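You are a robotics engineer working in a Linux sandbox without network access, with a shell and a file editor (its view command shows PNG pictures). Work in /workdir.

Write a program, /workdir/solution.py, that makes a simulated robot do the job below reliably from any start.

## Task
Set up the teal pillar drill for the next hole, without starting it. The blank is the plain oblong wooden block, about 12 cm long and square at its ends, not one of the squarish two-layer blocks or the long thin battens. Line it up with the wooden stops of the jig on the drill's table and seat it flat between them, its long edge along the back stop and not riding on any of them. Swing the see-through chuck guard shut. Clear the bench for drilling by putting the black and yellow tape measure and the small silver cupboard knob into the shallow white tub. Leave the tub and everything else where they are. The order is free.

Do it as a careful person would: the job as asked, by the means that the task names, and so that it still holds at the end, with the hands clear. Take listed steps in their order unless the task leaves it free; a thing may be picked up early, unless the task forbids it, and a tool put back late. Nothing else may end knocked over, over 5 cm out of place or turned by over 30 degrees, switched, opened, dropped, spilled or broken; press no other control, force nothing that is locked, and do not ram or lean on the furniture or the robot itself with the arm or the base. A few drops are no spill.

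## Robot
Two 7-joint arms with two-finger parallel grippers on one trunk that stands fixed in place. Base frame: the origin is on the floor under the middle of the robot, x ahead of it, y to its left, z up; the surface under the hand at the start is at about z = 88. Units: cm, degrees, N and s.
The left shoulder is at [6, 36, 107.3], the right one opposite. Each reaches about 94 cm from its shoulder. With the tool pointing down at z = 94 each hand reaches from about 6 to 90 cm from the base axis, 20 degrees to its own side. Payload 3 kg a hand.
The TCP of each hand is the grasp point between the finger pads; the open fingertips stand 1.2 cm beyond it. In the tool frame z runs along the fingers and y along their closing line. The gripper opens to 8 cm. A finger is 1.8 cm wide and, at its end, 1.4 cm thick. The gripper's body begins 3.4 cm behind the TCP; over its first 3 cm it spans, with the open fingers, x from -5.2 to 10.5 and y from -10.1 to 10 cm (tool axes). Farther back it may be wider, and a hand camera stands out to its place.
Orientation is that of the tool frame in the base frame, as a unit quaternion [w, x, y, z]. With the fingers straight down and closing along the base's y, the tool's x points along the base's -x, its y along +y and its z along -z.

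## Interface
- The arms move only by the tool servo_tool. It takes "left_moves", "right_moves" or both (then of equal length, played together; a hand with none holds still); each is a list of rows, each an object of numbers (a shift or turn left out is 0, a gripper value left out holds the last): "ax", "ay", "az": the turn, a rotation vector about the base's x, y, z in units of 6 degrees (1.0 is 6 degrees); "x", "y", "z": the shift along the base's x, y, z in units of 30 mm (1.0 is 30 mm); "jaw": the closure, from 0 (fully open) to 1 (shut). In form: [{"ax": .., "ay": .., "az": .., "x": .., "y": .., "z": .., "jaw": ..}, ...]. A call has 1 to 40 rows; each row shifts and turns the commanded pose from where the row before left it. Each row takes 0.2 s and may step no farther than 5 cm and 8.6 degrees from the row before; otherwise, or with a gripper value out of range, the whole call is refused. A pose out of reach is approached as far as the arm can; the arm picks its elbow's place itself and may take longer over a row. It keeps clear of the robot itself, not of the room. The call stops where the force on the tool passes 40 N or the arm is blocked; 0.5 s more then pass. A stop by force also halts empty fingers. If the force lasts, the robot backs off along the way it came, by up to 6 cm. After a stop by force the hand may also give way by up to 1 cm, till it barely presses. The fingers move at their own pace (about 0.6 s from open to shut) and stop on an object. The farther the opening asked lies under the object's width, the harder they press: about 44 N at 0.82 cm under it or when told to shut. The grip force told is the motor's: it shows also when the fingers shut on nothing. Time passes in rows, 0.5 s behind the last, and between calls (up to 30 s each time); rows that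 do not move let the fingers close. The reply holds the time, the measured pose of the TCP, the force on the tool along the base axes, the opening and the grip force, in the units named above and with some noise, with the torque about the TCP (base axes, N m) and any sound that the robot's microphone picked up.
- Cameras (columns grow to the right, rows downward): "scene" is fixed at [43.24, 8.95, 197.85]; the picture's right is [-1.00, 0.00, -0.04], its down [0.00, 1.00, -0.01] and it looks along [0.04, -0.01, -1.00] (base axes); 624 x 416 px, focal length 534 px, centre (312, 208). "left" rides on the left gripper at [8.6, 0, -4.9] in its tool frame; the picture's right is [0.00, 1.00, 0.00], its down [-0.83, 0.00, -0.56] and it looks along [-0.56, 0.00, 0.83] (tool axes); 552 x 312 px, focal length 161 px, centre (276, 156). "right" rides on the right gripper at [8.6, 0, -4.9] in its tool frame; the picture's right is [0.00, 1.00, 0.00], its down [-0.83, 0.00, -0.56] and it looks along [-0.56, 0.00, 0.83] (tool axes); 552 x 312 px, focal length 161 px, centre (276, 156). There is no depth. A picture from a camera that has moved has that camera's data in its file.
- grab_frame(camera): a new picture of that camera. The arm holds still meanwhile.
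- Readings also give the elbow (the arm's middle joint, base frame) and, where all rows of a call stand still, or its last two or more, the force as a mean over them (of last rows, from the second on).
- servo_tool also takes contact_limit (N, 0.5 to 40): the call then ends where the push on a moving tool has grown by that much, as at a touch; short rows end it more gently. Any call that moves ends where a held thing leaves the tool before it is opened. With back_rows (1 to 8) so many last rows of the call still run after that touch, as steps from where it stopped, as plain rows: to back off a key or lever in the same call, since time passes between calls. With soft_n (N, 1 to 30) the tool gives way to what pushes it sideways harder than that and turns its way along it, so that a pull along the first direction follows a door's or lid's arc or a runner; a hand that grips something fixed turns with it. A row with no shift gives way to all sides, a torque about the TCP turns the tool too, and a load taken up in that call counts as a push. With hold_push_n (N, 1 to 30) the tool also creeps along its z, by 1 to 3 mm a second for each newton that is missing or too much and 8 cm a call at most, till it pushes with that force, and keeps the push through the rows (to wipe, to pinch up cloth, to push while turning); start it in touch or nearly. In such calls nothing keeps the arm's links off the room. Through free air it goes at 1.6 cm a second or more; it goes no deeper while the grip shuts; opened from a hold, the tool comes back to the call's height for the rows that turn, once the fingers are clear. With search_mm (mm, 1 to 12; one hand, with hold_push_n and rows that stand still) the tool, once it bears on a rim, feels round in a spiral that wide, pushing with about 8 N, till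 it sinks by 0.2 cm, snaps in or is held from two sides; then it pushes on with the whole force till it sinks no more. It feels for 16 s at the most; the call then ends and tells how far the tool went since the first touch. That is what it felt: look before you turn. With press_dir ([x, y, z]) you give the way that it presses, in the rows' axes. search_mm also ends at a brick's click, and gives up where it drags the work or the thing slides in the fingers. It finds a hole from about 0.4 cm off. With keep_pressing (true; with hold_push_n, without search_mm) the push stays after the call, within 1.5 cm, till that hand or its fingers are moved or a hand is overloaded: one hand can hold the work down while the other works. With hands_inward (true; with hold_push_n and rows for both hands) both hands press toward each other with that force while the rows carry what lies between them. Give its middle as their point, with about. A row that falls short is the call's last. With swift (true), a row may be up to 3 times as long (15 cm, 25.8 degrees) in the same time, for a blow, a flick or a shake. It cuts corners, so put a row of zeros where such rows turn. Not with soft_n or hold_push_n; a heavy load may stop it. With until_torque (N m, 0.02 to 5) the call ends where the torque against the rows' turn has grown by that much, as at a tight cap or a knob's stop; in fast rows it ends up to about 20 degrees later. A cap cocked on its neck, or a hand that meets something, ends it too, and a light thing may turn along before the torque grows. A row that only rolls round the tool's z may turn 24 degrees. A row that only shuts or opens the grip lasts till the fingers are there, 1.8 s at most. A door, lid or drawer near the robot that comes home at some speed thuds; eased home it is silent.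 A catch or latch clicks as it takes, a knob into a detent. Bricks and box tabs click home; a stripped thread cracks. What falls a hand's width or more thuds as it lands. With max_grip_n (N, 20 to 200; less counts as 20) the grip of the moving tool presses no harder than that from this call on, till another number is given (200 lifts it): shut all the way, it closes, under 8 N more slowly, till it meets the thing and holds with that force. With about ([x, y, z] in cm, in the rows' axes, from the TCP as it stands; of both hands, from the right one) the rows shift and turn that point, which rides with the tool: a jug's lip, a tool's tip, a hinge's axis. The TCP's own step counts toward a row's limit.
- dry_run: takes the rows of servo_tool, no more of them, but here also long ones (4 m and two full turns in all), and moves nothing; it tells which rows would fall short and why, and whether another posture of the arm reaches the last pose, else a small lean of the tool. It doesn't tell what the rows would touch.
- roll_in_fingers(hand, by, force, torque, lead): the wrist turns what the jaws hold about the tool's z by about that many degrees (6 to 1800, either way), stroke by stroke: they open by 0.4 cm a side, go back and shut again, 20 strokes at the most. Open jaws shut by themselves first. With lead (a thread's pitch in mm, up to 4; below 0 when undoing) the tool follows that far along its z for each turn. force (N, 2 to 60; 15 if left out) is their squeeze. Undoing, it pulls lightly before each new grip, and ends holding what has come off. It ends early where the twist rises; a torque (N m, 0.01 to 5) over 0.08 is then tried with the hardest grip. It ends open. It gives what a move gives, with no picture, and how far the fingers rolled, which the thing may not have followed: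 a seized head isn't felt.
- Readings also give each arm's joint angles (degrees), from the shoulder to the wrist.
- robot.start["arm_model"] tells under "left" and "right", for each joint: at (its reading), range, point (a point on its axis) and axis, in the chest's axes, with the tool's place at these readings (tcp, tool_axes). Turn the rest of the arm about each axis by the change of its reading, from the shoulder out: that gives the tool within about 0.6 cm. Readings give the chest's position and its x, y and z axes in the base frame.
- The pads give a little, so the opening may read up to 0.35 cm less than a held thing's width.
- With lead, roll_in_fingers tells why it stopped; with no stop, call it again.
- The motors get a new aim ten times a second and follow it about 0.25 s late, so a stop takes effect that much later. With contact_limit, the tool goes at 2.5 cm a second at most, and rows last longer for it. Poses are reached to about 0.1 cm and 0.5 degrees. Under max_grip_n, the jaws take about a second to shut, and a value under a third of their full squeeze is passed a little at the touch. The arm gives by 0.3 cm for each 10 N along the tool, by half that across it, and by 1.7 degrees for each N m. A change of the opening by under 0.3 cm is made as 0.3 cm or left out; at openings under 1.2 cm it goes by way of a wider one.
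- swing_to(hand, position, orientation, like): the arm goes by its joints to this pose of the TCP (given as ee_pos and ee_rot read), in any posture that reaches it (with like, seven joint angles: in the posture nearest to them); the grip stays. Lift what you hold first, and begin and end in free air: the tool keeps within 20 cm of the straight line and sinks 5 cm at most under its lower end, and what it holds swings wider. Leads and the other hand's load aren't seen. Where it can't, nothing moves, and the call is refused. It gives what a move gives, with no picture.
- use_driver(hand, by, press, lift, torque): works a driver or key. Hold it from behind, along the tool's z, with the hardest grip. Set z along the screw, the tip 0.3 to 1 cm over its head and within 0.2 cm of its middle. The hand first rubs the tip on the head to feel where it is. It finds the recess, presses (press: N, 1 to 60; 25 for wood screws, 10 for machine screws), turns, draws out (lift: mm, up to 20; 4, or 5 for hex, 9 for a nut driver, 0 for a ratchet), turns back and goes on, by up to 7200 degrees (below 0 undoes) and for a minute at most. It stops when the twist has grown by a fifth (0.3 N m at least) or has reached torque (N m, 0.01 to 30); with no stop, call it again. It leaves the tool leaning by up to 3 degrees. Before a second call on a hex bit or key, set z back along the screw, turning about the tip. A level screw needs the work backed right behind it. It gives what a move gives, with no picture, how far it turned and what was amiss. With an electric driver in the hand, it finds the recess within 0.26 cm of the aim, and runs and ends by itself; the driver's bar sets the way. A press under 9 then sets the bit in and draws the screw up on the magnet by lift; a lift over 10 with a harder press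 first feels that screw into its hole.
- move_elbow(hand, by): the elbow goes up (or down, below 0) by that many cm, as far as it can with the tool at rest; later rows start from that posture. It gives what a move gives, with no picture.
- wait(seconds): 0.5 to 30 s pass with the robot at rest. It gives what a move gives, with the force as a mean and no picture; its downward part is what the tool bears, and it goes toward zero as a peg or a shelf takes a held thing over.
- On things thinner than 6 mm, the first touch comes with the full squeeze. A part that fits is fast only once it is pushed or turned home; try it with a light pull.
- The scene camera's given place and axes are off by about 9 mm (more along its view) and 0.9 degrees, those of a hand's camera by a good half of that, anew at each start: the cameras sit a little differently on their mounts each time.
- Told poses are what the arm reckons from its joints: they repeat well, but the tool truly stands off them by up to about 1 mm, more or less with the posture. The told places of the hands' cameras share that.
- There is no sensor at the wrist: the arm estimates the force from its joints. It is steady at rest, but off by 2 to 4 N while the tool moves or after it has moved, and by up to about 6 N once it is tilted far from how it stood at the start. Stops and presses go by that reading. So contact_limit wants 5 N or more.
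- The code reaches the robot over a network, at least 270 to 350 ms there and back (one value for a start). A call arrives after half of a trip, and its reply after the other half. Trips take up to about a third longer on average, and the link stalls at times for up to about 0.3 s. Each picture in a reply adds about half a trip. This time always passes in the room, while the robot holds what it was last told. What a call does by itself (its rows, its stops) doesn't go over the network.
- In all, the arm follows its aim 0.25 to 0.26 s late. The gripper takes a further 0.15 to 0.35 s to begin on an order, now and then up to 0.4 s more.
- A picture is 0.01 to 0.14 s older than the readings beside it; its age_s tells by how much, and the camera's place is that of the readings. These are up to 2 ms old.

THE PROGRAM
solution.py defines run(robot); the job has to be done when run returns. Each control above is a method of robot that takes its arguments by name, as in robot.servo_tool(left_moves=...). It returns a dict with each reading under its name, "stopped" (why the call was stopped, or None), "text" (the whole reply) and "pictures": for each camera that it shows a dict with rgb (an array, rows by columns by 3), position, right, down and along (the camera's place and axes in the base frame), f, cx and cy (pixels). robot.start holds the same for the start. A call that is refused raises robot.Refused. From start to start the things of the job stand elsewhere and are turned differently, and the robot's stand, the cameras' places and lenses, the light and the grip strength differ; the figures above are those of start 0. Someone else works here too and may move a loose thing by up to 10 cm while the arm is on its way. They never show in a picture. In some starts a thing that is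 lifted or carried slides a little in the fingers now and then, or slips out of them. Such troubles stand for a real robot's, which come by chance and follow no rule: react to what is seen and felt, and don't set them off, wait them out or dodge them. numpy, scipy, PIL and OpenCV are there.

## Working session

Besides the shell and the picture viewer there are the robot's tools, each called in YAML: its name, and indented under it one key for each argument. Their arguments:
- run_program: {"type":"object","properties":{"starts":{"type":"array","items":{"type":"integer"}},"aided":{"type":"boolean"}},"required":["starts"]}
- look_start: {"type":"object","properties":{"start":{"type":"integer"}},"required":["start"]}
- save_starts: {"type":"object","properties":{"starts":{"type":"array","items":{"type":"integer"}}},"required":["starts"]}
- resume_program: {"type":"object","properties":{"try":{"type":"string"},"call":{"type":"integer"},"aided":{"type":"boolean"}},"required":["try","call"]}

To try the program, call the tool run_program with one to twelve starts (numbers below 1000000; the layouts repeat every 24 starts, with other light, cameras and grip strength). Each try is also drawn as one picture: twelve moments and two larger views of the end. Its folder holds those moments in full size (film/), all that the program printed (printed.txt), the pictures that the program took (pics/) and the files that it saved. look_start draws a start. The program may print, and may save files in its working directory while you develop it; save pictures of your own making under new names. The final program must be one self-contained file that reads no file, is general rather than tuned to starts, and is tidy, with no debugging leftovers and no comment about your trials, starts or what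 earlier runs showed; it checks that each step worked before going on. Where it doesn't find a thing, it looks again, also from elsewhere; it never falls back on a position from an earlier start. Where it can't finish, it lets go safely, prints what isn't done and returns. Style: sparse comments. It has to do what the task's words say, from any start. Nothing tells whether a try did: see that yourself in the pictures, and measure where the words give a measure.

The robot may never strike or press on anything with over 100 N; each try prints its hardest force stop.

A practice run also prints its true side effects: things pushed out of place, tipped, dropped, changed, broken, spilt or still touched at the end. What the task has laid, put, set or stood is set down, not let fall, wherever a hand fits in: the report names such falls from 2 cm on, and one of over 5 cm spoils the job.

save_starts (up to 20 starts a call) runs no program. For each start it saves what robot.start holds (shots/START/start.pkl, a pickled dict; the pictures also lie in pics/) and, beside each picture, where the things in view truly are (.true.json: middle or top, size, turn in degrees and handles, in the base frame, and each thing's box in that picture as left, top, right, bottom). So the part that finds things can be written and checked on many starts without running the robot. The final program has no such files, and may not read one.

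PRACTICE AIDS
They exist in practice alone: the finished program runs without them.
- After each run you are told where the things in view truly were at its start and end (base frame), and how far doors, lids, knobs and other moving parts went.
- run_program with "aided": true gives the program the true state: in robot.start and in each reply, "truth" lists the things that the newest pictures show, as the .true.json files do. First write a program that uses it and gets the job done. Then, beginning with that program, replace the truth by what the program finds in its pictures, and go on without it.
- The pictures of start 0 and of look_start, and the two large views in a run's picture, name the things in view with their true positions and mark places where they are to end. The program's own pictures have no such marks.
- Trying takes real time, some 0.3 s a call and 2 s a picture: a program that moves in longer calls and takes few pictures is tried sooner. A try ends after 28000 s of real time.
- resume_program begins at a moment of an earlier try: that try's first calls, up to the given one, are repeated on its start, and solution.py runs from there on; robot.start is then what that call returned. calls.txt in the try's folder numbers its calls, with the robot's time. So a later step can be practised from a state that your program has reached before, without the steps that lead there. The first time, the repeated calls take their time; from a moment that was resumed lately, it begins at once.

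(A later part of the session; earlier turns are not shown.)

```bash
cd /workdir && cat src/5_job.py
```

```text
# ---------------------------------------------------------------- moving

class Mover:
    """Moves the two arms through the scene."""

    def __init__(self, robot):
        self.robot = robot
        self.arms = [Arm(side, robot.start) for side in ("right", "left")]
        self.scene = Scene()
        self.clicked = False

    def command(self, control, **arguments):
        """Run a control and tell why it stopped early, if it did. A load that is gone is a setback."""
        reply = getattr(self.robot, control)(**arguments)
        self.clicked |= "click" in reply["text"]
        for arm in self.arms:
            arm.read(reply)
        for arm in self.arms:
            if arm.load and (arm.opening < arm.grip.least or "left the tool" in (reply["stopped"] or "")):
                thing, arm.load = arm.held(), None
                self.scene.things[thing.name] = replace(thing, pose=self.scene.settle(thing, levelled(thing)[None])[0])
                self.scene.lost.add(thing.name)
                raise Setback(f"the {thing.name} slipped out of the fingers")
        return reply["stopped"]

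    def glide(self, arm, *targets, pace=1.5, **options):
        rows, pose = [], arm.pose
        for target in targets:
            move, spin = difference(pose, target)
            count = int(max(norm(move) / pace, norm(spin) / 5)) + 1
            rows += [dict(zip(("x", "y", "z", "ax", "ay", "az"), (np.r_[move / 3, spin / 6] / count).tolist()))] * count
            pose = target
        for i in range(0, len(rows), 40):
            stopped = self.command("servo_tool", **{f"{arm.side}_moves": rows[i:i + 40]}, **options)
            if stopped:
                return stopped

    def reach(self, arm, target, **options):
        """Glide where nothing should be in the way; go back if something is."""
        origin = arm.pose
        stopped = self.glide(arm, target, contact_limit=14, **options)
        if stopped or norm(difference(arm.pose, target)[0]) > 0.6:
            self.glide(arm, origin)
            raise Setback(f"the {arm.side} hand did not get through: {stopped or 'out of reach'}")

    def jaws(self, arm, opening):
        self.command("servo_tool", **{f"{arm.side}_moves": [{"jaw": 1 - opening / 8}] * 3}, max_grip_n=200)

    def other(self, arm):
        return self.arms[arm is self.arms[0]]

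    def solids(self, arm, without=(), planning=False):
        """The scene and the rest of the robot; when planning, with the other arm at its rest."""
        other = self.other(arm)
        centres, radii = other.spheres((other.rest if planning else other.joints)[None], COARSE_HAND)
        return [*self.scene.solids([*without, *([arm.load.name] if arm.load else [])]),
                *(prism(np.eye(4), *box) for box in TRUNK_BOXES),
                prism(shift(*other.shoulder[:2]), -15, 15, -15, 15, 0, 120, 15),
                *(prism(shift(*centre), -r, r, -r, r, -r, r, r) for centre, r in zip(centres[0], radii + 3))]

    def outline(self, arm):
        hand = hand_spheres(arm.opening)
        if arm.load:
            body = arm.load.spheres()
            hand = np.r_[hand, np.c_[apply(inv(arm.grip.pose), body[:, :3]), body[:, 3]]]
        return hand

    def risk(self, arm, poses):
        """A load should travel level, low and away from the bench's edge."""
        if not arm.load:
            return np.zeros((len(poses), 1))
        load = inv(self.scene.drill) @ poses @ inv(arm.grip.pose)
        x, _, z = load[:, :3, 3].T
        height, inside = z - BENCH - arm.load.size[2] / 2, x - BENCH_EDGE
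        return np.c_[0.08 * height, 0.35 * np.maximum(3 + 0.9 * height - inside, 0), np.maximum(5 - inside, 0), 3.5 * load[:, :2, 2]]

    def travel(self, arm, goal):
        route = Route(arm, goal, self.solids(arm), self.outline(arm))
        ways = []
        for _ in range(4):
            way = route.search()
            if way:
                ways.append(route.improve(way, lambda poses: self.risk(arm, poses)) if arm.load or len(way) > 2 else (way, 0))
                if len(way) == 2 or ways[-1][1] < 120:
                    break
        if not ways:
            arm.doubt += 2
            raise Setback(f"no clear way for the {arm.side} arm")
        arm.parked = False
        for corner in min(ways, key=lambda way: way[1])[0][1:]:
            count = int(np.degrees(abs(corner - arm.joints) * [1, 1, 1, 1, 0.7, 0.7, 0.4]).max() / 35) + 1
            for step in np.linspace(arm.joints, corner, count + 1)[1:]:
                pose = arm.forward(step[None])[0][0]
                x, y, z, w = Rotation.from_matrix(pose[:3, :3]).as_quat().tolist()
                try:
                    stopped = self.command("swing_to", hand=arm.side, position=pose[:3, 3].tolist(),
                                           orientation=[w, x, y, z], like=np.degrees(step).tolist())
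                except self.robot.Refused:
                    way = arm.forward(np.linspace(arm.joints, step, 6)[1:])[0]
                    stopped = self.glide(arm, *way, contact_limit=20) or norm(difference(arm.pose, pose)[0]) > 1 and "out of reach"
                if stopped:
                    arm.doubt += 2
                    raise Setback(f"the {arm.side} arm did not get through: {stopped}")

    def choose_rests(self):
        """Postures folded up beside the shoulders, away from the bench and from each other."""
        postures = np.radians([[angle, -30, 0, 115, 0, 95, 0] for angle in (-75, -60, -45, -30, -15, 0, 20)])
        for arm in self.arms:
            gaps = clearance(*arm.spheres(postures, hand_spheres(8)), self.scene.solids())
            arm.rest = postures[np.minimum(gaps, 10).argmax()]

    def park(self, arm):
        if not arm.parked:
            self.travel(arm, arm.rest)
            arm.parked = True

    def begin(self, arm, option, opening=None):
        """Bring the arm to the first pose of a path."""
        self.park(self.other(arm))
        if opening is not None and abs(arm.opening - opening) > 0.3:
            self.jaws(arm, opening)
        self.travel(arm, option.first)

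    def first(self, arm, options, opening, without=(), **settings):
        """The best of the options that the arm can follow, or None."""
        return next(arm.feasible(options, self.solids(arm, without, planning=True), hand_spheres(opening), **settings), None)

    def from_here(self, arm, options, opening, without=()):
        """The best of the options that begin about where the hand is, or None."""
        gaps = [[norm(part) for part in difference(arm.pose, option.keys[0])] for option in options]
        options = [replace(option, cost=option.cost + move / 2 + spin / 5, keys=[arm.pose, *option.keys])
                   for option, (move, spin) in zip(options, gaps) if move < 3 and spin < 25]
        return self.first(arm, options, opening, without, posed=True, margin=0.1)


# ---------------------------------------------------------------- the job

SEARCH_SPOTS = [(-23, -5, 95), (-10, -30, 95), (-15, -50, 95), (-3, 0, 105), (-20, 22, 95), (10, -25, 95)]


class Job(Mover):
    def __init__(self, robot):
        super().__init__(robot)
        self.sight = Sight(robot, self.scene, self.arms)
        self.surveyed = False

    def inspect(self, point, arms=None):
        """Look at a point from close by, if an arm can."""
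        options = viewpoints(self.scene, point, self.scene.solids())
        found = [(self.first(arm, options, 8, steps=1, margin=2.5), arm) for arm in arms or self.arms]
        found = [(option.cost + 2 * arm.parked, arm, option) for option, arm in found if option]
        if found:
            _, arm, option = min(found, key=lambda item: item[0])
            self.begin(arm, option, 8)
            self.sight.look(arm.side, "scene")
        return bool(found)

    def overview(self):
        for arm in self.arms:
            self.park(arm)
        self.sight.look("scene")

    def survey(self):
        """Find the drill, and measure it with each hand's camera."""
        pictures = self.robot.start["pictures"]
        while not self.sight.find_drill(pictures):
            pictures = {}
            if any([self.glide(arm, shift(-5, -6 * arm.mirror, 2) @ arm.pose @ turn(y=-10), contact_limit=10) for arm in self.arms]) \
                    or abs(self.arms[0].pose[2, 2]) < 0.8:
                raise Setback("the drill was not found")
        views = self.sight.views
        self.choose_rests()
        self.overview()
        views = self.sight.views + views
        for arm in self.arms:
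            if self.inspect(apply(self.scene.drill, [(-10, -4, TABLE)])[0], [arm]):
                views.insert(0, self.sight.views[0])
        self.sight.recalibrate(views)
        self.surveyed = True

    def search(self, name):
        """Look for a lost thing: where it was last, then all over the bench."""
        spots = [None, *apply(self.scene.drill, SEARCH_SPOTS)]
        if name in self.scene.things:
            spots.insert(0, self.scene.things[name].middle + [0, 0, 3])
        for spot in spots:
            if name not in self.scene.lost:
                return
            self.overview() if spot is None else self.inspect(spot)
        if name in self.scene.lost:
            self.sight.convincing[name] *= 0.85
            raise Setback(f"the {name} was not found", 3)

    def deliveries(self, thing, grip):
        if thing.name == "blank":
            return insertions(self.scene, grip) if grip.inserts else []
        return tub_paths(self.scene, thing, grip, hand_spheres(grip.parted))

    def plan(self, name):
        """An arm, its pick, and the place to set the thing down if it has to be taken anew."""
        thing, takes, gives, plans = self.scene.things[name], [], [], []
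        for arm, grip in product(self.arms, grips(thing)):
            deliveries = self.deliveries(thing, grip)
            give = self.first(arm, deliveries, grip.parted, [name], origin=arm.rest, haul=0.3)
            options = picks(self.scene, thing, grip)
            if give and name == "blank":
                take = self.first(arm, nearest(options, give.keys[0]), grip.opening, [name], origin=give.first, haul=2.5)
            else:
                take = self.first(arm, options, grip.opening, [name], origin=arm.rest, haul=0.3)
            takes += [(take.cost + arm.doubt, arm, take)] if take else []
            gives += [(give.cost + arm.doubt, arm, grip, give)] if give else []
            if take and give and name != "blank":
                give = self.first(arm, nearest(deliveries, take.keys[-1]), grip.parted, [name], origin=take.last, haul=2.5)
            if take and give:
                plans.append((take.cost + give.cost + arm.doubt, arm, take, None))
        takes, gives = (sorted(items, key=lambda item: item[0]) for items in (takes, gives))
        if takes and (not plans or name == "blank"):
            plans += [plan for _, *give in gives[:2] for plan in islice(self.relays(thing, takes[:6], *give), 6)]
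        return min(plans, key=lambda plan: plan[0])[1:] if plans else None

    def relays(self, thing, takes, second, grip, give):
        """Plans that set the thing down where the second arm can take it with the grip that delivers it."""
        options = [replace(option, cost=cost + option.cost, detail=place) for cost, place in free_places(self.scene, thing)
                   for option in picks(self.scene, replace(thing, pose=place), grip) if option.cost == grip.cost]
        solids = self.solids(second, [thing.name], planning=True)
        retakes = second.feasible(nearest(options, give.keys[0]), solids, hand_spheres(grip.opening),
                                  origin=give.first, margin=1.0, haul=2.5)
        for retake in islice(retakes, 24):
            plans = []
            for cost, arm, take in takes:
                options = put_downs(thing, take.detail, [(0, retake.detail)])
                put = self.first(arm, options, take.detail.parted, [thing.name], origin=take.last, haul=2.0)
                plans += [(cost + put.cost + retake.cost + give.cost + second.doubt, arm, take, retake.detail)] if put else []
            if plans:
                yield min(plans, key=lambda plan: plan[0])

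    def pick(self, arm, name, option):
        grip = option.detail
        self.begin(arm, option, grip.opening)
        retreat = arm.pose
        try:
            for back, cameras in ((9, [arm.side, "scene"]), (4.5, [arm.side])):
                self.sight.look(*cameras)
                options = [] if name in self.scene.lost else picks(self.scene, self.scene.things[name], grip)
                options = [replace(option, keys=[option.keys[1] @ shift(z=-back), *option.keys[1:]]) for option in options]
                option = self.from_here(arm, options, grip.opening, [name])
                if not option:
                    raise Setback(f"the {name} is not where it was")
                _, near, grasp, lifted = option.keys
                self.glide(arm, near, contact_limit=14)
                self.reach(arm, grasp @ shift(z=4.5 - back))
            self.jaws(arm, 0)
            if not grip.least < arm.opening < grip.width + 0.6:
                self.jaws(arm, grip.opening)
                self.scene.lost.add(name)
                raise Setback(f"the {name} is not properly between the fingers")
        except Setback:
            self.glide(arm, retreat, contact_limit=14)
            raise
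        arm.load, arm.grip = self.scene.things.pop(name), grip
        self.glide(arm, lifted, pace=1.0)

    def release(self, arm, away):
        self.scene.things[arm.load.name], arm.load = arm.held(), None
        self.jaws(arm, arm.grip.parted)
        self.glide(arm, away, pace=1.0)
        self.sight.look(arm.side)

    def put(self, arm, paths):
        """Set the load down by one of the paths, which are made anew after each look."""
        for _ in range(4):
            option = self.first(arm, nearest(paths(), arm.pose), arm.grip.parted, haul=2.5)
            if not option:
                break
            self.begin(arm, option)
            self.sight.look(arm.side, "scene")
            option = self.from_here(arm, paths(), arm.grip.parted)
            if option:
                _, above, down, away = option.keys
                if not self.glide(arm, above, shift(z=2.5) @ down, contact_limit=7, pace=1.0):
                    self.glide(arm, shift(z=-0.4 if option.detail == 0 else 0) @ down, contact_limit=6, pace=0.25)
                rise = arm.pose[2, 3] - down[2, 3]
                if rise < 1.8:
                    return self.release(arm, shift(z=max(rise, 0)) @ away)
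                self.glide(arm, above)
        raise Setback(f"no way to set the {arm.load.name} down")

    def insert(self, arm):
        """Seat the held blank in the jig, steering by the hand's camera."""
        option = self.first(arm, insertions(self.scene, arm.grip), arm.grip.parted, haul=2.0)
        if not option:
            raise Setback("no way into the jig with this grip")
        way = option.detail

        def tool(blank):
            return self.scene.drill @ blank @ arm.grip.pose

        def measure(*ahead):
            arm.grip = replace(arm.grip, pose=self.sight.blank_in_hand(arm))
            path = Option(0, [arm.pose, *map(tool, ahead)])
            if ahead and not self.first(arm, [path], arm.grip.parted, posed=True, margin=0.05):
                raise Setback("the blank has shifted too far in the fingers")
            return inv(self.scene.drill) @ arm.pose @ inv(arm.grip.pose)

        self.begin(arm, option)
        way_out, stations = [], [way.lookout(), way.hover(), way.blank()]
        try:
            for i in range(2):
                way_out.insert(0, arm.pose)
                measure(*stations[i:])
                self.reach(arm, tool(stations[i]))
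            way_out.insert(0, arm.pose)
            for x, y in ((0, 0), (0, 0), (0, 0.25), (0.25, 0), (-0.25, 0), (0, -0.25)):
                measure(way.blank())
                self.glide(arm, tool(way.blank(x, y, 1.45)), pace=0.3, contact_limit=10)
                self.glide(arm, tool(way.blank(x, y, -0.1)), pace=0.2, contact_limit=7)
                if apply(inv(way.blank()) @ measure(), [(-6, 0, 0), (6, 0, 0)])[:, 2].max() < 0.55:
                    self.glide(arm, shift(*self.scene.drill[:3, 0] * 0.3) @ arm.pose, pace=0.1, contact_limit=5)
                    self.release(arm, arm.pose @ shift(z=-6))
                    self.glide(arm, way_out[-1], contact_limit=14)
                    return
                self.glide(arm, shift(z=way_out[0][2, 3] - arm.pose[2, 3]) @ arm.pose, pace=0.5)
            raise Setback("the blank does not go into the jig")
        except Setback:
            if not arm.load:
                self.jaws(arm, arm.grip.parted)
                way_out = [arm.pose @ shift(z=-6)]
            self.glide(arm, *way_out, contact_limit=14)
            raise

    def move(self, name, arm, take, place):
        self.pick(arm, name, take)
        if place is not None:
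            self.put(arm, lambda: put_downs(arm.load, arm.grip, [(0, place)]))
        elif name == "blank":
            self.insert(arm)
        else:
            self.put(arm, lambda: self.deliveries(arm.load, arm.grip))

    def swing_guard(self):
        for end in [0] + [angle for angle in (25, 45, 60) if angle < self.scene.guard - 12]:
            options, angles = guard_pushes(self.scene, end)
            found = []
            for arm in self.arms:
                solids = self.solids(arm, ["guard"], planning=True)
                stages = [solids + [prism(guard_frame(self.scene.drill, angle), *box) for box in GUARD_BOXES] for angle in angles]
                option = next(arm.feasible(options, stages, hand_spheres(0), steps=1), None)
                found += [(option.cost + arm.doubt, arm, option)] if option else []
            if found:
                break
        else:
            raise Setback("the guard is out of reach")
        _, arm, option = min(found, key=lambda item: item[0])
        self.begin(arm, option, 0)
        *arc, last, _ = option.keys
        self.clicked = False
        self.glide(arm, *arc, shift(*self.scene.drill[:3, 0] * -0.7) @ last, contact_limit=12, pace=0.8)
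        if end == 0 and norm(difference(arm.pose, last)[0]) < 2.5:
            self.press_home(arm)
        if norm(difference(arm.pose, last)[0]) < 2.5:
            self.scene.guard = end
        self.glide(arm, arm.pose @ shift(z=-5))
        self.sight.look(arm.side, "scene")

    def press_home(self, arm):
        """Ease the guard on, a little harder after each stop, till its catch clicks."""
        limit = 12
        for _ in range(10):
            if self.clicked or limit > 32:
                return
            if self.glide(arm, shift(*self.scene.drill[:3, 0] * 0.3) @ arm.pose, contact_limit=limit, pace=0.08):
                limit += 10

    def undone(self):
        steps = {"blank": self.scene.seated(), "knob": self.scene.in_tub("knob"), "tape": self.scene.in_tub("tape"),
                 "guard": self.scene.guard < 4}
        return [name for name, done in steps.items() if not done]

    def attempt(self, step):
        if step == "guard":
            return self.swing_guard()
        for name in [step] + ["tub"] * (step != "blank"):
            self.search(name)
        if step in self.undone():
            plan = self.plan(step)
            if not plan:
                raise Setback(f"no way was found to move the {step}", 3)
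            self.move(step, *plan)

    def free_hands(self):
        for arm in self.arms:
            if arm.load:
                self.put(arm, lambda: put_downs(arm.load, arm.grip, free_places(self.scene, arm.held())[:60]))

    def let_go(self):
        """Lower whatever is still held till it touches, open the hand and draw both arms back."""
        for arm in self.arms:
            if arm.load:
                self.glide(arm, shift(z=BENCH - arm.held().middle[2]) @ arm.pose, contact_limit=7, pace=0.5)
                self.release(arm, arm.pose @ shift(z=-6))
        self.overview()

    def carefully(self, action, *arguments):
        """Run an action; after a setback, look around. Gives the effort that it used up."""
        try:
            action(*arguments)
            return 1
        except (Setback, self.robot.Refused) as setback:
            print("Setback:", setback.args[0])
            if self.scene.drill is not None:
                self.sight.look(*[arm.side for arm in self.arms if not arm.parked], "scene")
            return getattr(setback, "effort", 1)

    def work(self):
        for _ in range(3):
            if not self.surveyed:
                self.carefully(self.survey)
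        if self.scene.drill is None:
            return print("Not done: the whole job, as the drill was not found")
        for name in SIZES:
            self.carefully(self.search, name)
        efforts = dict.fromkeys(("blank", "knob", "tape", "guard"), 0)
        for _ in range(3):
            while steps := [step for step in self.undone() if efforts[step] < 12]:
                step = min((step for step in steps if step != "guard" or "blank" not in steps), key=lambda step: efforts[step] // 4)
                if any(arm.load for arm in self.arms):
                    efforts[step] += self.carefully(self.free_hands) / 2
                else:
                    efforts[step] += self.carefully(self.attempt, step)
            self.carefully(self.let_go)
            if not self.undone() and all(arm.parked for arm in self.arms):
                break
        print("Not done: " + ", ".join(self.undone()) if self.undone() else "The drill is set up.")


def run(robot):
    Job(robot).work()
```

```bash
cd /workdir && sed -n 1,290p src/4_sight.py
```

```text
# ---------------------------------------------------------------- pictures

def twist(rows):
    """Poses for rows of a shift and a rotation vector."""
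    rows = np.asarray(rows, float)
    poses = np.zeros((*rows.shape[:-1], 4, 4)) + np.eye(4)
    poses[..., :3, 3] = rows[..., :3]
    poses[..., :3, :3] = Rotation.from_rotvec(rows[..., 3:].reshape(-1, 3), degrees=True).as_matrix().reshape(*rows.shape[:-1], 3, 3)
    return poses


def untwist(pose):
    return np.concatenate(difference(np.eye(4), pose))


def ramp(values, low, high):
    return np.clip((values - low) / (high - low), 0, 1)


def colour_class(name, image, bench):
    """How much each pixel of a log image looks like a material; bench is the log colour of the bench."""
    red, green, blue = np.moveaxis(image - bench, -1, 0)
    light = (red + green + blue) / 3
    pallor = blue - red - 0.5 * np.clip(light, -0.5, 0.1)
    classes = {"teal": lambda: ramp(image[..., 1] - image[..., 0], 0.03, 0.15) * ramp(abs(image[..., 1] - image[..., 2]), 0.35, 0.2),
               "red": lambda: ramp(red - green, 0.35, 0.65) * ramp(green - blue, 0.1, -0.1),
               "yellow": lambda: ramp(green - blue - 1.5 * (red - green), 0.1, 0.25) * ramp(green - blue, -0.15, 0.0),
               "wood": lambda: ramp(pallor, 0.25, 0.1),
               "grey": lambda: ramp(pallor, 0.08, 0.22),
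               "white": lambda: ramp(pallor, 0.08, 0.22) * ramp(light, -1.1, -0.6),
               "metal": lambda: np.maximum(ramp(light, -0.15, -0.55), classes["grey"]()) * ramp(red - green, -0.35, -0.22),
               "black": lambda: ramp(light, -0.2, -0.55) * ramp(np.maximum(pallor, -0.35 * light - 0.25), 0.05, 0.2) * ramp(red - green, -0.35, -0.22),
               "tape": lambda: np.maximum(classes["black"](), classes["yellow"]())}
    return classes[name]()


@dataclass
class Part:
    """A convex part. tone is 1 if it is darker than its surroundings and -1 if lighter; slack is in cm."""
    vertices: list
    slack: float
    tone: int = 0
    creased: bool = False
    wanted: object = None


class Shape:
    """Points on the edges of convex parts, and probes that should show a colour; a probe may add the way it faces."""

    def __init__(self, parts, probes, spacing):
        rows = []
        for part in parts:
            hull = ConvexHull(part.vertices)
            for face, k in product(range(hull.nsimplex), range(3)):
                other = hull.neighbors[face, k]
                a, b = hull.points[np.delete(hull.simplices[face], k)]
                upper, lower = sorted(hull.equations[[face, other], :3], key=lambda normal: -normal[2])
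                if other > face and upper @ lower < 0.9999 and (not part.wanted or part.wanted(*(a + b) / 2)):
                    count, tangent = int(np.ceil(norm(b - a) / spacing)), np.cross(upper, lower)
                    rows += [np.r_[a + (b - a) * (i + 0.5) / count, tangent / norm(tangent), upper, lower,
                                   norm(b - a) / count, part.slack, part.tone, part.creased] for i in range(count)]
        rows = np.array(rows, np.float32)
        self.points, self.tangents, self.normals = rows[:, :3], rows[:, 3:6], rows[:, 6:12].reshape(-1, 2, 3)
        self.lengths, self.slack, self.tone, self.creased = rows[:, 12], rows[:, 13], rows[:, 14].astype(int), rows[:, 15] > 0
        self.probes = {name: np.array(points, np.float32) for name, points in probes.items()}

    def sides(self, eyes):
        """For each eye and point: whether the edge shows, and on which side the part lies."""
        heights = (self.normals * self.points[:, None]).sum(axis=-1)
        first, second = (eyes @ self.normals[:, k].T > heights[:, k] for k in (0, 1))
        return (first ^ second) | (first & self.creased), first


class View:
    COARSE = 3

    def __init__(self, camera, picture, robot):
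        self.camera, self.robot = camera, robot
        self.told = shift(*picture["position"])
        self.told[:3, :3] = Rotation.from_matrix(np.transpose([picture[axis] for axis in ("right", "down", "along")])).as_matrix()
        self.pose = self.told
        self.focal, self.centre = float(picture["f"]), np.array([picture["cx"], picture["cy"]], np.float32) - 0.5
        self.rgb = cv2.GaussianBlur(picture["rgb"].astype(np.float32), (0, 0), 0.6)
        self.image = np.log(self.rgb + 12)
        self.bench = np.log([200, 165, 115])
        self.height, self.width = self.rgb.shape[:2]
        grid = np.stack(np.meshgrid(*(np.arange(1, size + 1, self.COARSE) for size in (self.width, self.height))), axis=-1)
        self.rays = np.dstack([(grid - self.centre) / self.focal, np.ones(grid.shape[:2])]).astype(np.float32)
        self.cover = np.full(grid.shape[:2], 999, np.float32)
        self.maps = {}

    def box_depths(self, frame, boxes):
        eye = inv(frame) @ self.pose
        steps = 1 / (np.moveaxis(self.rays @ eye[:3, :3].T.astype(np.float32), -1, 0) + 1e-7)
        depths = np.full(steps.shape[1:], 999, np.float32)
        for box in boxes:
            low, high = (np.reshape(box[:6], (3, 2)).T - eye[:3, 3]).astype(np.float32)[..., None, None] * steps
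            enter, leave = np.minimum(low, high).max(axis=0), np.maximum(low, high).min(axis=0)
            np.minimum(depths, enter, out=depths, where=(0 < enter) & (enter < leave))
        return depths

    def sphere_depths(self, centres, radii):
        lengths = norm(self.rays, axis=-1)
        depths = np.full(lengths.shape, 999, np.float32)
        for centre, radius in zip(apply(inv(self.pose), centres).astype(np.float32), radii):
            if centre[2] > -radius and norm(centre) > radius + 1.5:
                along = self.rays @ centre / lengths
                inside = float(radius ** 2 - centre @ centre) + along ** 2
                np.minimum(depths, (along - np.sqrt(np.maximum(inside, 0))) / lengths, out=depths, where=(inside > 0) & (along > 0))
        return depths

    def edge_maps(self):
        """Sharp edges for 16 directions; first of any kind, then only those that get lighter that way."""
        channels = self.image @ np.float32([[0.33, 0.9, 0.5], [0.33, 0, -1], [0.33, -0.9, 0.5]])
        across, down = (cv2.Sobel(channels, -1, *order, scale=1 / 8) for order in ((1, 0), (0, 1)))
        slopes = np.array([across * np.cos(angle) + down * np.sin(angle) for angle in np.arange(8, dtype=np.float32) * np.pi / 8])
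        strengths = np.sqrt(np.einsum("...k,...k", slopes, slopes))
        peaks = np.maximum([strength - 0.6 * strengths[k - 4] - cv2.GaussianBlur(strength, (0, 0), 2.5) for k, strength in enumerate(strengths)], 0)
        faint, bold = peaks / (peaks + 0.012), peaks / (peaks + 0.025)
        return np.r_[faint, faint, bold * (slopes[..., 0] > 0), bold * (slopes[..., 0] < 0)]

    def layers(self, name):
        """The edge maps or a colour's map, widened in steps for the coarse stages of a search."""
        if name not in self.maps:
            maps = self.edge_maps() if name == "edges" else colour_class(name, self.image, self.bench)[None]
            discs = [cv2.getStructuringElement(cv2.MORPH_ELLIPSE, (size, size)) for size in (1, 3, 5, 9, 15)]
            self.maps[name] = np.array([[cv2.dilate(layer, disc) for layer in (255 * maps).astype(np.uint8)] for disc in discs])
        return self.maps[name]

    def locate(self, points, depth_slack):
        """Pixels of points in the camera's frame, and whether nothing hides them."""
        depth = np.maximum(points[..., 2], 0.1)
        pixels = points[..., :2] * (self.focal / depth)[..., None] + self.centre
        x, y = (np.clip(pixels[..., k] + 0.5, 0, size - 1).astype(np.int32) for k, size in enumerate((self.width, self.height)))
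        inside = (x > 1) & (y > 1) & (x < self.width - 2) & (y < self.height - 2) & (depth > 2)
        return pixels, x, y, inside & (depth < self.cover[y // self.COARSE, x // self.COARSE] + depth_slack)

    def levels(self, points, tolerance):
        return np.searchsorted([0.7, 1.6, 3.0, 5.5], tolerance * self.focal / np.maximum(points[..., 2], 0.1))

    def match_colours(self, shape, relative, tolerance):
        """For each colour and pose: the sum of the probes' agreement, and the number that can be seen."""
        for name, probes in shape.probes.items():
            points = apply(relative, probes[:, :3]).astype(np.float32)
            _, x, y, visible = self.locate(points, 1.0)
            if probes.shape[1] > 3:
                visible &= (probes[:, 3:] @ relative[:, :3, :3].transpose(0, 2, 1) * points).sum(axis=-1) < -0.35 * norm(points, axis=-1)
            yield (self.layers(name)[self.levels(points, tolerance), 0, y, x] * visible).sum(axis=1) / 255, visible.sum(axis=1)

    def edges(self, shape, relative):
        """A shape's edge points in the camera's frame, their outward directions in the picture, and which of them show."""
        rotations = relative[:, :3, :3].transpose(0, 2, 1).astype(np.float32)
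        origins = relative[:, None, :3, 3].astype(np.float32)
        points, tangents = shape.points @ rotations + origins, shape.tangents @ rotations
        shown, side = shape.sides(-(rotations @ origins.transpose(0, 2, 1))[..., 0])
        depth = np.maximum(points[..., 2:], 0.1)
        along = (tangents[..., :2] - points[..., :2] * tangents[..., 2:] / depth) * self.focal / depth
        return points, along[..., ::-1] * np.float32([1, -1]) * np.where(side, -1, 1).astype(np.float32)[..., None], shown

    def match(self, shape, poses, tolerance):
        """Per pose: how well the picture agrees with the shape (0 to 1), and how much of it can be seen."""
        relative = inv(self.pose) @ poses
        points, normals, shown = self.edges(shape, relative)
        _, x, y, visible = self.locate(points, 1.0)
        direction = (np.round(np.arctan2(normals[..., 1], normals[..., 0]) * (8 / np.pi)).astype(np.int32) + 8 * (shape.tone < 0)) % 16
        values = self.layers("edges")[self.levels(points, np.hypot(tolerance, shape.slack)), direction + 16 * abs(shape.tone), y, x]
        weights = shown * np.minimum(np.hypot(normals[..., 0], normals[..., 1]), 6) * shape.lengths
        seen = (weights * visible).sum(axis=1)
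        agreement = (values * weights * visible).sum(axis=1) / 255 / (seen + 1e-6)
        for total, count in self.match_colours(shape, relative, tolerance * 0.7):
            agreement *= (total + 0.45) / (count + 0.6)
        return agreement, (seen / (weights.sum(axis=1) + 1e-6)) ** 1.5 * np.sqrt(seen / (seen + 60))

    def fit(self, shape, pose, covariance, step=None):
        """Move a shape's edges onto those in the picture: the twist in its frame, its covariance and the share that fits."""
        step = np.zeros(6) if step is None else step
        prior, information = inv(covariance), np.zeros((6, 6))
        for radius in (4, 3, 2.5, 2, 1.5):
            relative = inv(self.pose) @ pose @ twist(step + 0.01 * np.eye(7, 6, -1))
            points, normals, shown = self.edges(shape, relative)
            pixels, _, _, visible = self.locate(points.astype(float), 0.8)
            use = shown[0] & visible[0] & (norm(normals[0], axis=1) > 0.3)
            if use.sum() < 8:
                return np.zeros(6), covariance, 0.0
            pixels, normals = pixels[:, use], normals[0, use] / norm(normals[0, use], axis=1, keepdims=True)
            offsets, found = self.nearest_edges(pixels[0], normals, shape.tone[use], radius)
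            slopes = ((pixels[1:] - pixels[0]) * normals).sum(axis=-1).T / 0.01
            noise = np.hypot(0.4, shape.slack[use] * self.focal / points[0, use, 2])
            change = np.zeros(6)
            for _ in range(4):
                errors = (offsets - slopes @ change) / np.maximum(noise, radius / 4)
                weights = found / (1 + errors ** 2) / (3 * noise) ** 2
                information = slopes.T * weights @ slopes
                change = np.linalg.solve(information + prior, slopes.T * weights @ offsets - prior @ step)
            step = step + change
        return step, inv(information + prior), (found & (abs(errors) < 2)).mean()

    def nearest_edges(self, pixels, normals, tones, radius):
        """How far along each normal the picture has an edge, and whether it has one."""
        stations = np.arange(-radius - 1, radius + 1.1, 0.25)
        spots = (pixels[:, None, None] + normals[:, None, None] * stations[:, None, None]
                 + normals[:, None, None, ::-1] * [1, -1] * np.arange(-1.5, 2)[:, None])
        profile = np.stack([map_coordinates(self.rgb[..., k], [spots[..., 1], spots[..., 0]], order=1, mode="nearest") for k in range(3)], axis=-1).mean(axis=2)
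        change = profile[:, 6:] - profile[:, :-6]
        slope = norm(change, axis=-1) / (profile.mean(axis=(1, 2))[:, None] + 30) * (change.sum(axis=-1) * tones[:, None] >= 0)
        before, here, after, stations = slope[:, :-2], slope[:, 1:-1], slope[:, 2:], stations[4:-4]
        merit = (here >= before) * (here > after) * (here > 0.035) * np.sqrt(here) * np.exp(-(stations / radius) ** 2)
        best = np.arange(len(pixels)), merit.argmax(axis=1)
        return stations[best[1]] + 0.125 * (before - after)[best] / np.minimum((before + after - 2 * here)[best], -1e-6), merit[best] > 0


# ---------------------------------------------------------------- shapes

def cuboid(x0, x1, y0, y1, z0, z1):
    return list(product((x0, x1), (y0, y1), (z0, z1)))


def lathe(rings, count):
    return [(radius * np.cos(angle), radius * np.sin(angle), z) for radius, z in rings for angle in np.arange(count) * 2 * np.pi / count]


def drill_shape():
    """The jig, the table, the base and the bench's edge, from the middle of the jig."""
    (x, y), top, bench = np.add(POCKET, 0.05), STOP_TOP - TABLE, BENCH - TABLE
    far_x, far_y = np.add(POCKET, STOP_WIDTH - 0.04)
    stops = ((x, far_x, -y, y), (-far_x, -x, -y, y), (-x, x, y, far_y), (-x, x, -far_y, -y))
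    base = cuboid(-13.9, 22, -12.8, 12.8, bench + 0.5, bench + 3.0) + cuboid(-13.4, 22, -12.2, 12.2, bench, bench + 3.7)
    parts = [Part(cuboid(-far_x, far_x, -far_y, far_y, 0, top), 0.03, -1, True, lambda u, v, z: z > 1),
             *(Part(cuboid(*box, 0, top), 0.03, -1, True, lambda u, v, z: z > 1 and abs(u) < x + 0.1 and abs(v) < y + 0.1) for box in stops),
             Part(cuboid(-11.85, 12.6, -10.85, 10.85, -2.5, -0.1), 0.1, 0, False, lambda u, v, z: abs(z + 1.25) > 1 and u < 10),
             Part(base, 0.2, 1, False, lambda u, v, z: u < 10 and (abs(v) < 1 or u > 0)),
             Part(cuboid(BENCH_EDGE, 30, -60, 40, bench - 4, bench), 0.1, 0, True, lambda u, v, z: z > bench - 1 and u < -30)]
    probes = {"teal": [(-13, v, bench + 3) for v in (-8, -3, 3, 8)] + [(u, v, bench + 2.5) for u in (-9, -2, 5) for v in (-11.8, 11.8)],
              "wood": [(u, v, top) for u in (-3, 3) for v in (-6, -2, 2, 6)] + [(u, v, top) for u in (-1.5, 0, 1.5) for v in (-6.8, 6.8)],
              "grey": [(u, v, 0) for u in (-9, -6, 0, 6) for v in (-9, -3, 3, 9)]}
    return Shape(parts, probes, 1.0)


STANCES = {"blank": [(SIZES["blank"], 0, range(0, 180, 12)), (SIZES["blank"], 90, range(0, 90, 22))],
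           "tape": [(SIZES["tape"], 0, range(0, 360, 20)), ((7.0, 6.7, 3.2), 0, range(0, 360, 30))],
           "knob": [(SIZES["knob"], 0, [0]), ((3.2, 3.4, 3.2), 0, range(0, 360, 30))], "tub": [(SIZES["tub"], 0, [0])]}
DRILL_LANDMARKS = {
    "teal": [(-13, v, 90.5) for v in (-10, -5, 0, 5, 10)] + [(u, v, 90) for u in (-7, 0, 7) for v in (-11.6, 11.6)]
            + [(u, v, 131) for u in (-3, 8) for v in (-6, 6)],
    "yellow": [(-8.5, v, 136.5) for v in (-3.5, 0, 3.5)] + [(u, 7.5, 125) for u in (-10, -13.5, -17, -20.5)],
    "red": [(-4, -13.3, 147), (-5, -14, 146), (-3, -12.5, 148), (-9.3, -2.2, 133.2)],
}


def blank_shape(spacing):
    return Shape([Part(cuboid(-6, 6, -2.2, 2.2, -2.2, 2.2), 0.02, 0, True)], {"wood": cuboid(-4.5, 4.5, -1, 1, -1, 1)}, spacing)


@cache
def thing_shape(name, size):
    if name == "blank":
        return blank_shape(1.3)
    if name == "tape":
        stance = turn(x=90 * (size == SIZES[name]))[:3, :3].T
        body = [point for point in lathe([(3.45, -1.48), (3.45, 1.48)], 14) if point[1] > -0.1] + cuboid(-3.4, 3.4, -3.25, 0, -1.45, 1.45)
        band = [(3.2 * x, 3.2 * y, 0, x, y, 0) for x, y, _ in lathe([(1, 0)], 16)[:9]]
        discs = [(x, y, 1.5 * side, 0, 0, side) for x in (-2.1, 2.1) for y in (-0.6, 0.9) for side in (-1, 1)]
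        button = [(2.1, 2.8, z, 0.5, 0.85, 0) for z in (-0.3, 0.3)]
        both = block_diag(stance, stance)
        return Shape([Part(body @ stance, 0.12, 1)], {"tape": (band + discs) @ both, "yellow": (button + discs) @ both}, 1.6)
    if name == "knob":
        stance = np.eye(4) if size == SIZES[name] else shift(z=-0.25) @ turn(y=112)
        head = lathe([(0.95, -1.35), (1.55, -1.05), (1.72, -0.65), (1.2, -0.1), (0.5, 0.2)], 12)
        head, foot, spots = (apply(stance, points) for points in (head, lathe([(0.9, 1.2), (0.9, 1.35)], 8), lathe([(1.2, -0.6)], 6)))
        return Shape([Part(head, 0.08, 1), Part(foot, 0.08)], {"metal": spots}, 2.0)
    outline = lathe([(6.9, -2.8), (7.72, 2.8)], 24)
    return Shape([Part(outline, 0.1, 0, False, lambda x, y, z: z < 2), Part(outline, 0.1, 0, True, lambda x, y, z: z > 2)],
                 {"white": lathe([(6.0, 2.0), (5.5, -0.5)], 8)}, 3.0)


def guard_shape():
    bar = Part(cuboid(-0.5, 0.4, -14.85, 0.0, 124.1, 126.0), 0.1)
    return Shape([bar], {"yellow": [(0.0, y, 125.0) for y in np.linspace(-14, -2, 9)]}, 1.5)


# ---------------------------------------------------------------- seeing

@dataclass
class Sighting:
    """A thing's place, how well the pictures agree with it, how much of it they show, and the merit of both."""
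    thing: Thing
    agreement: float
    weight: float
    merit: float
```

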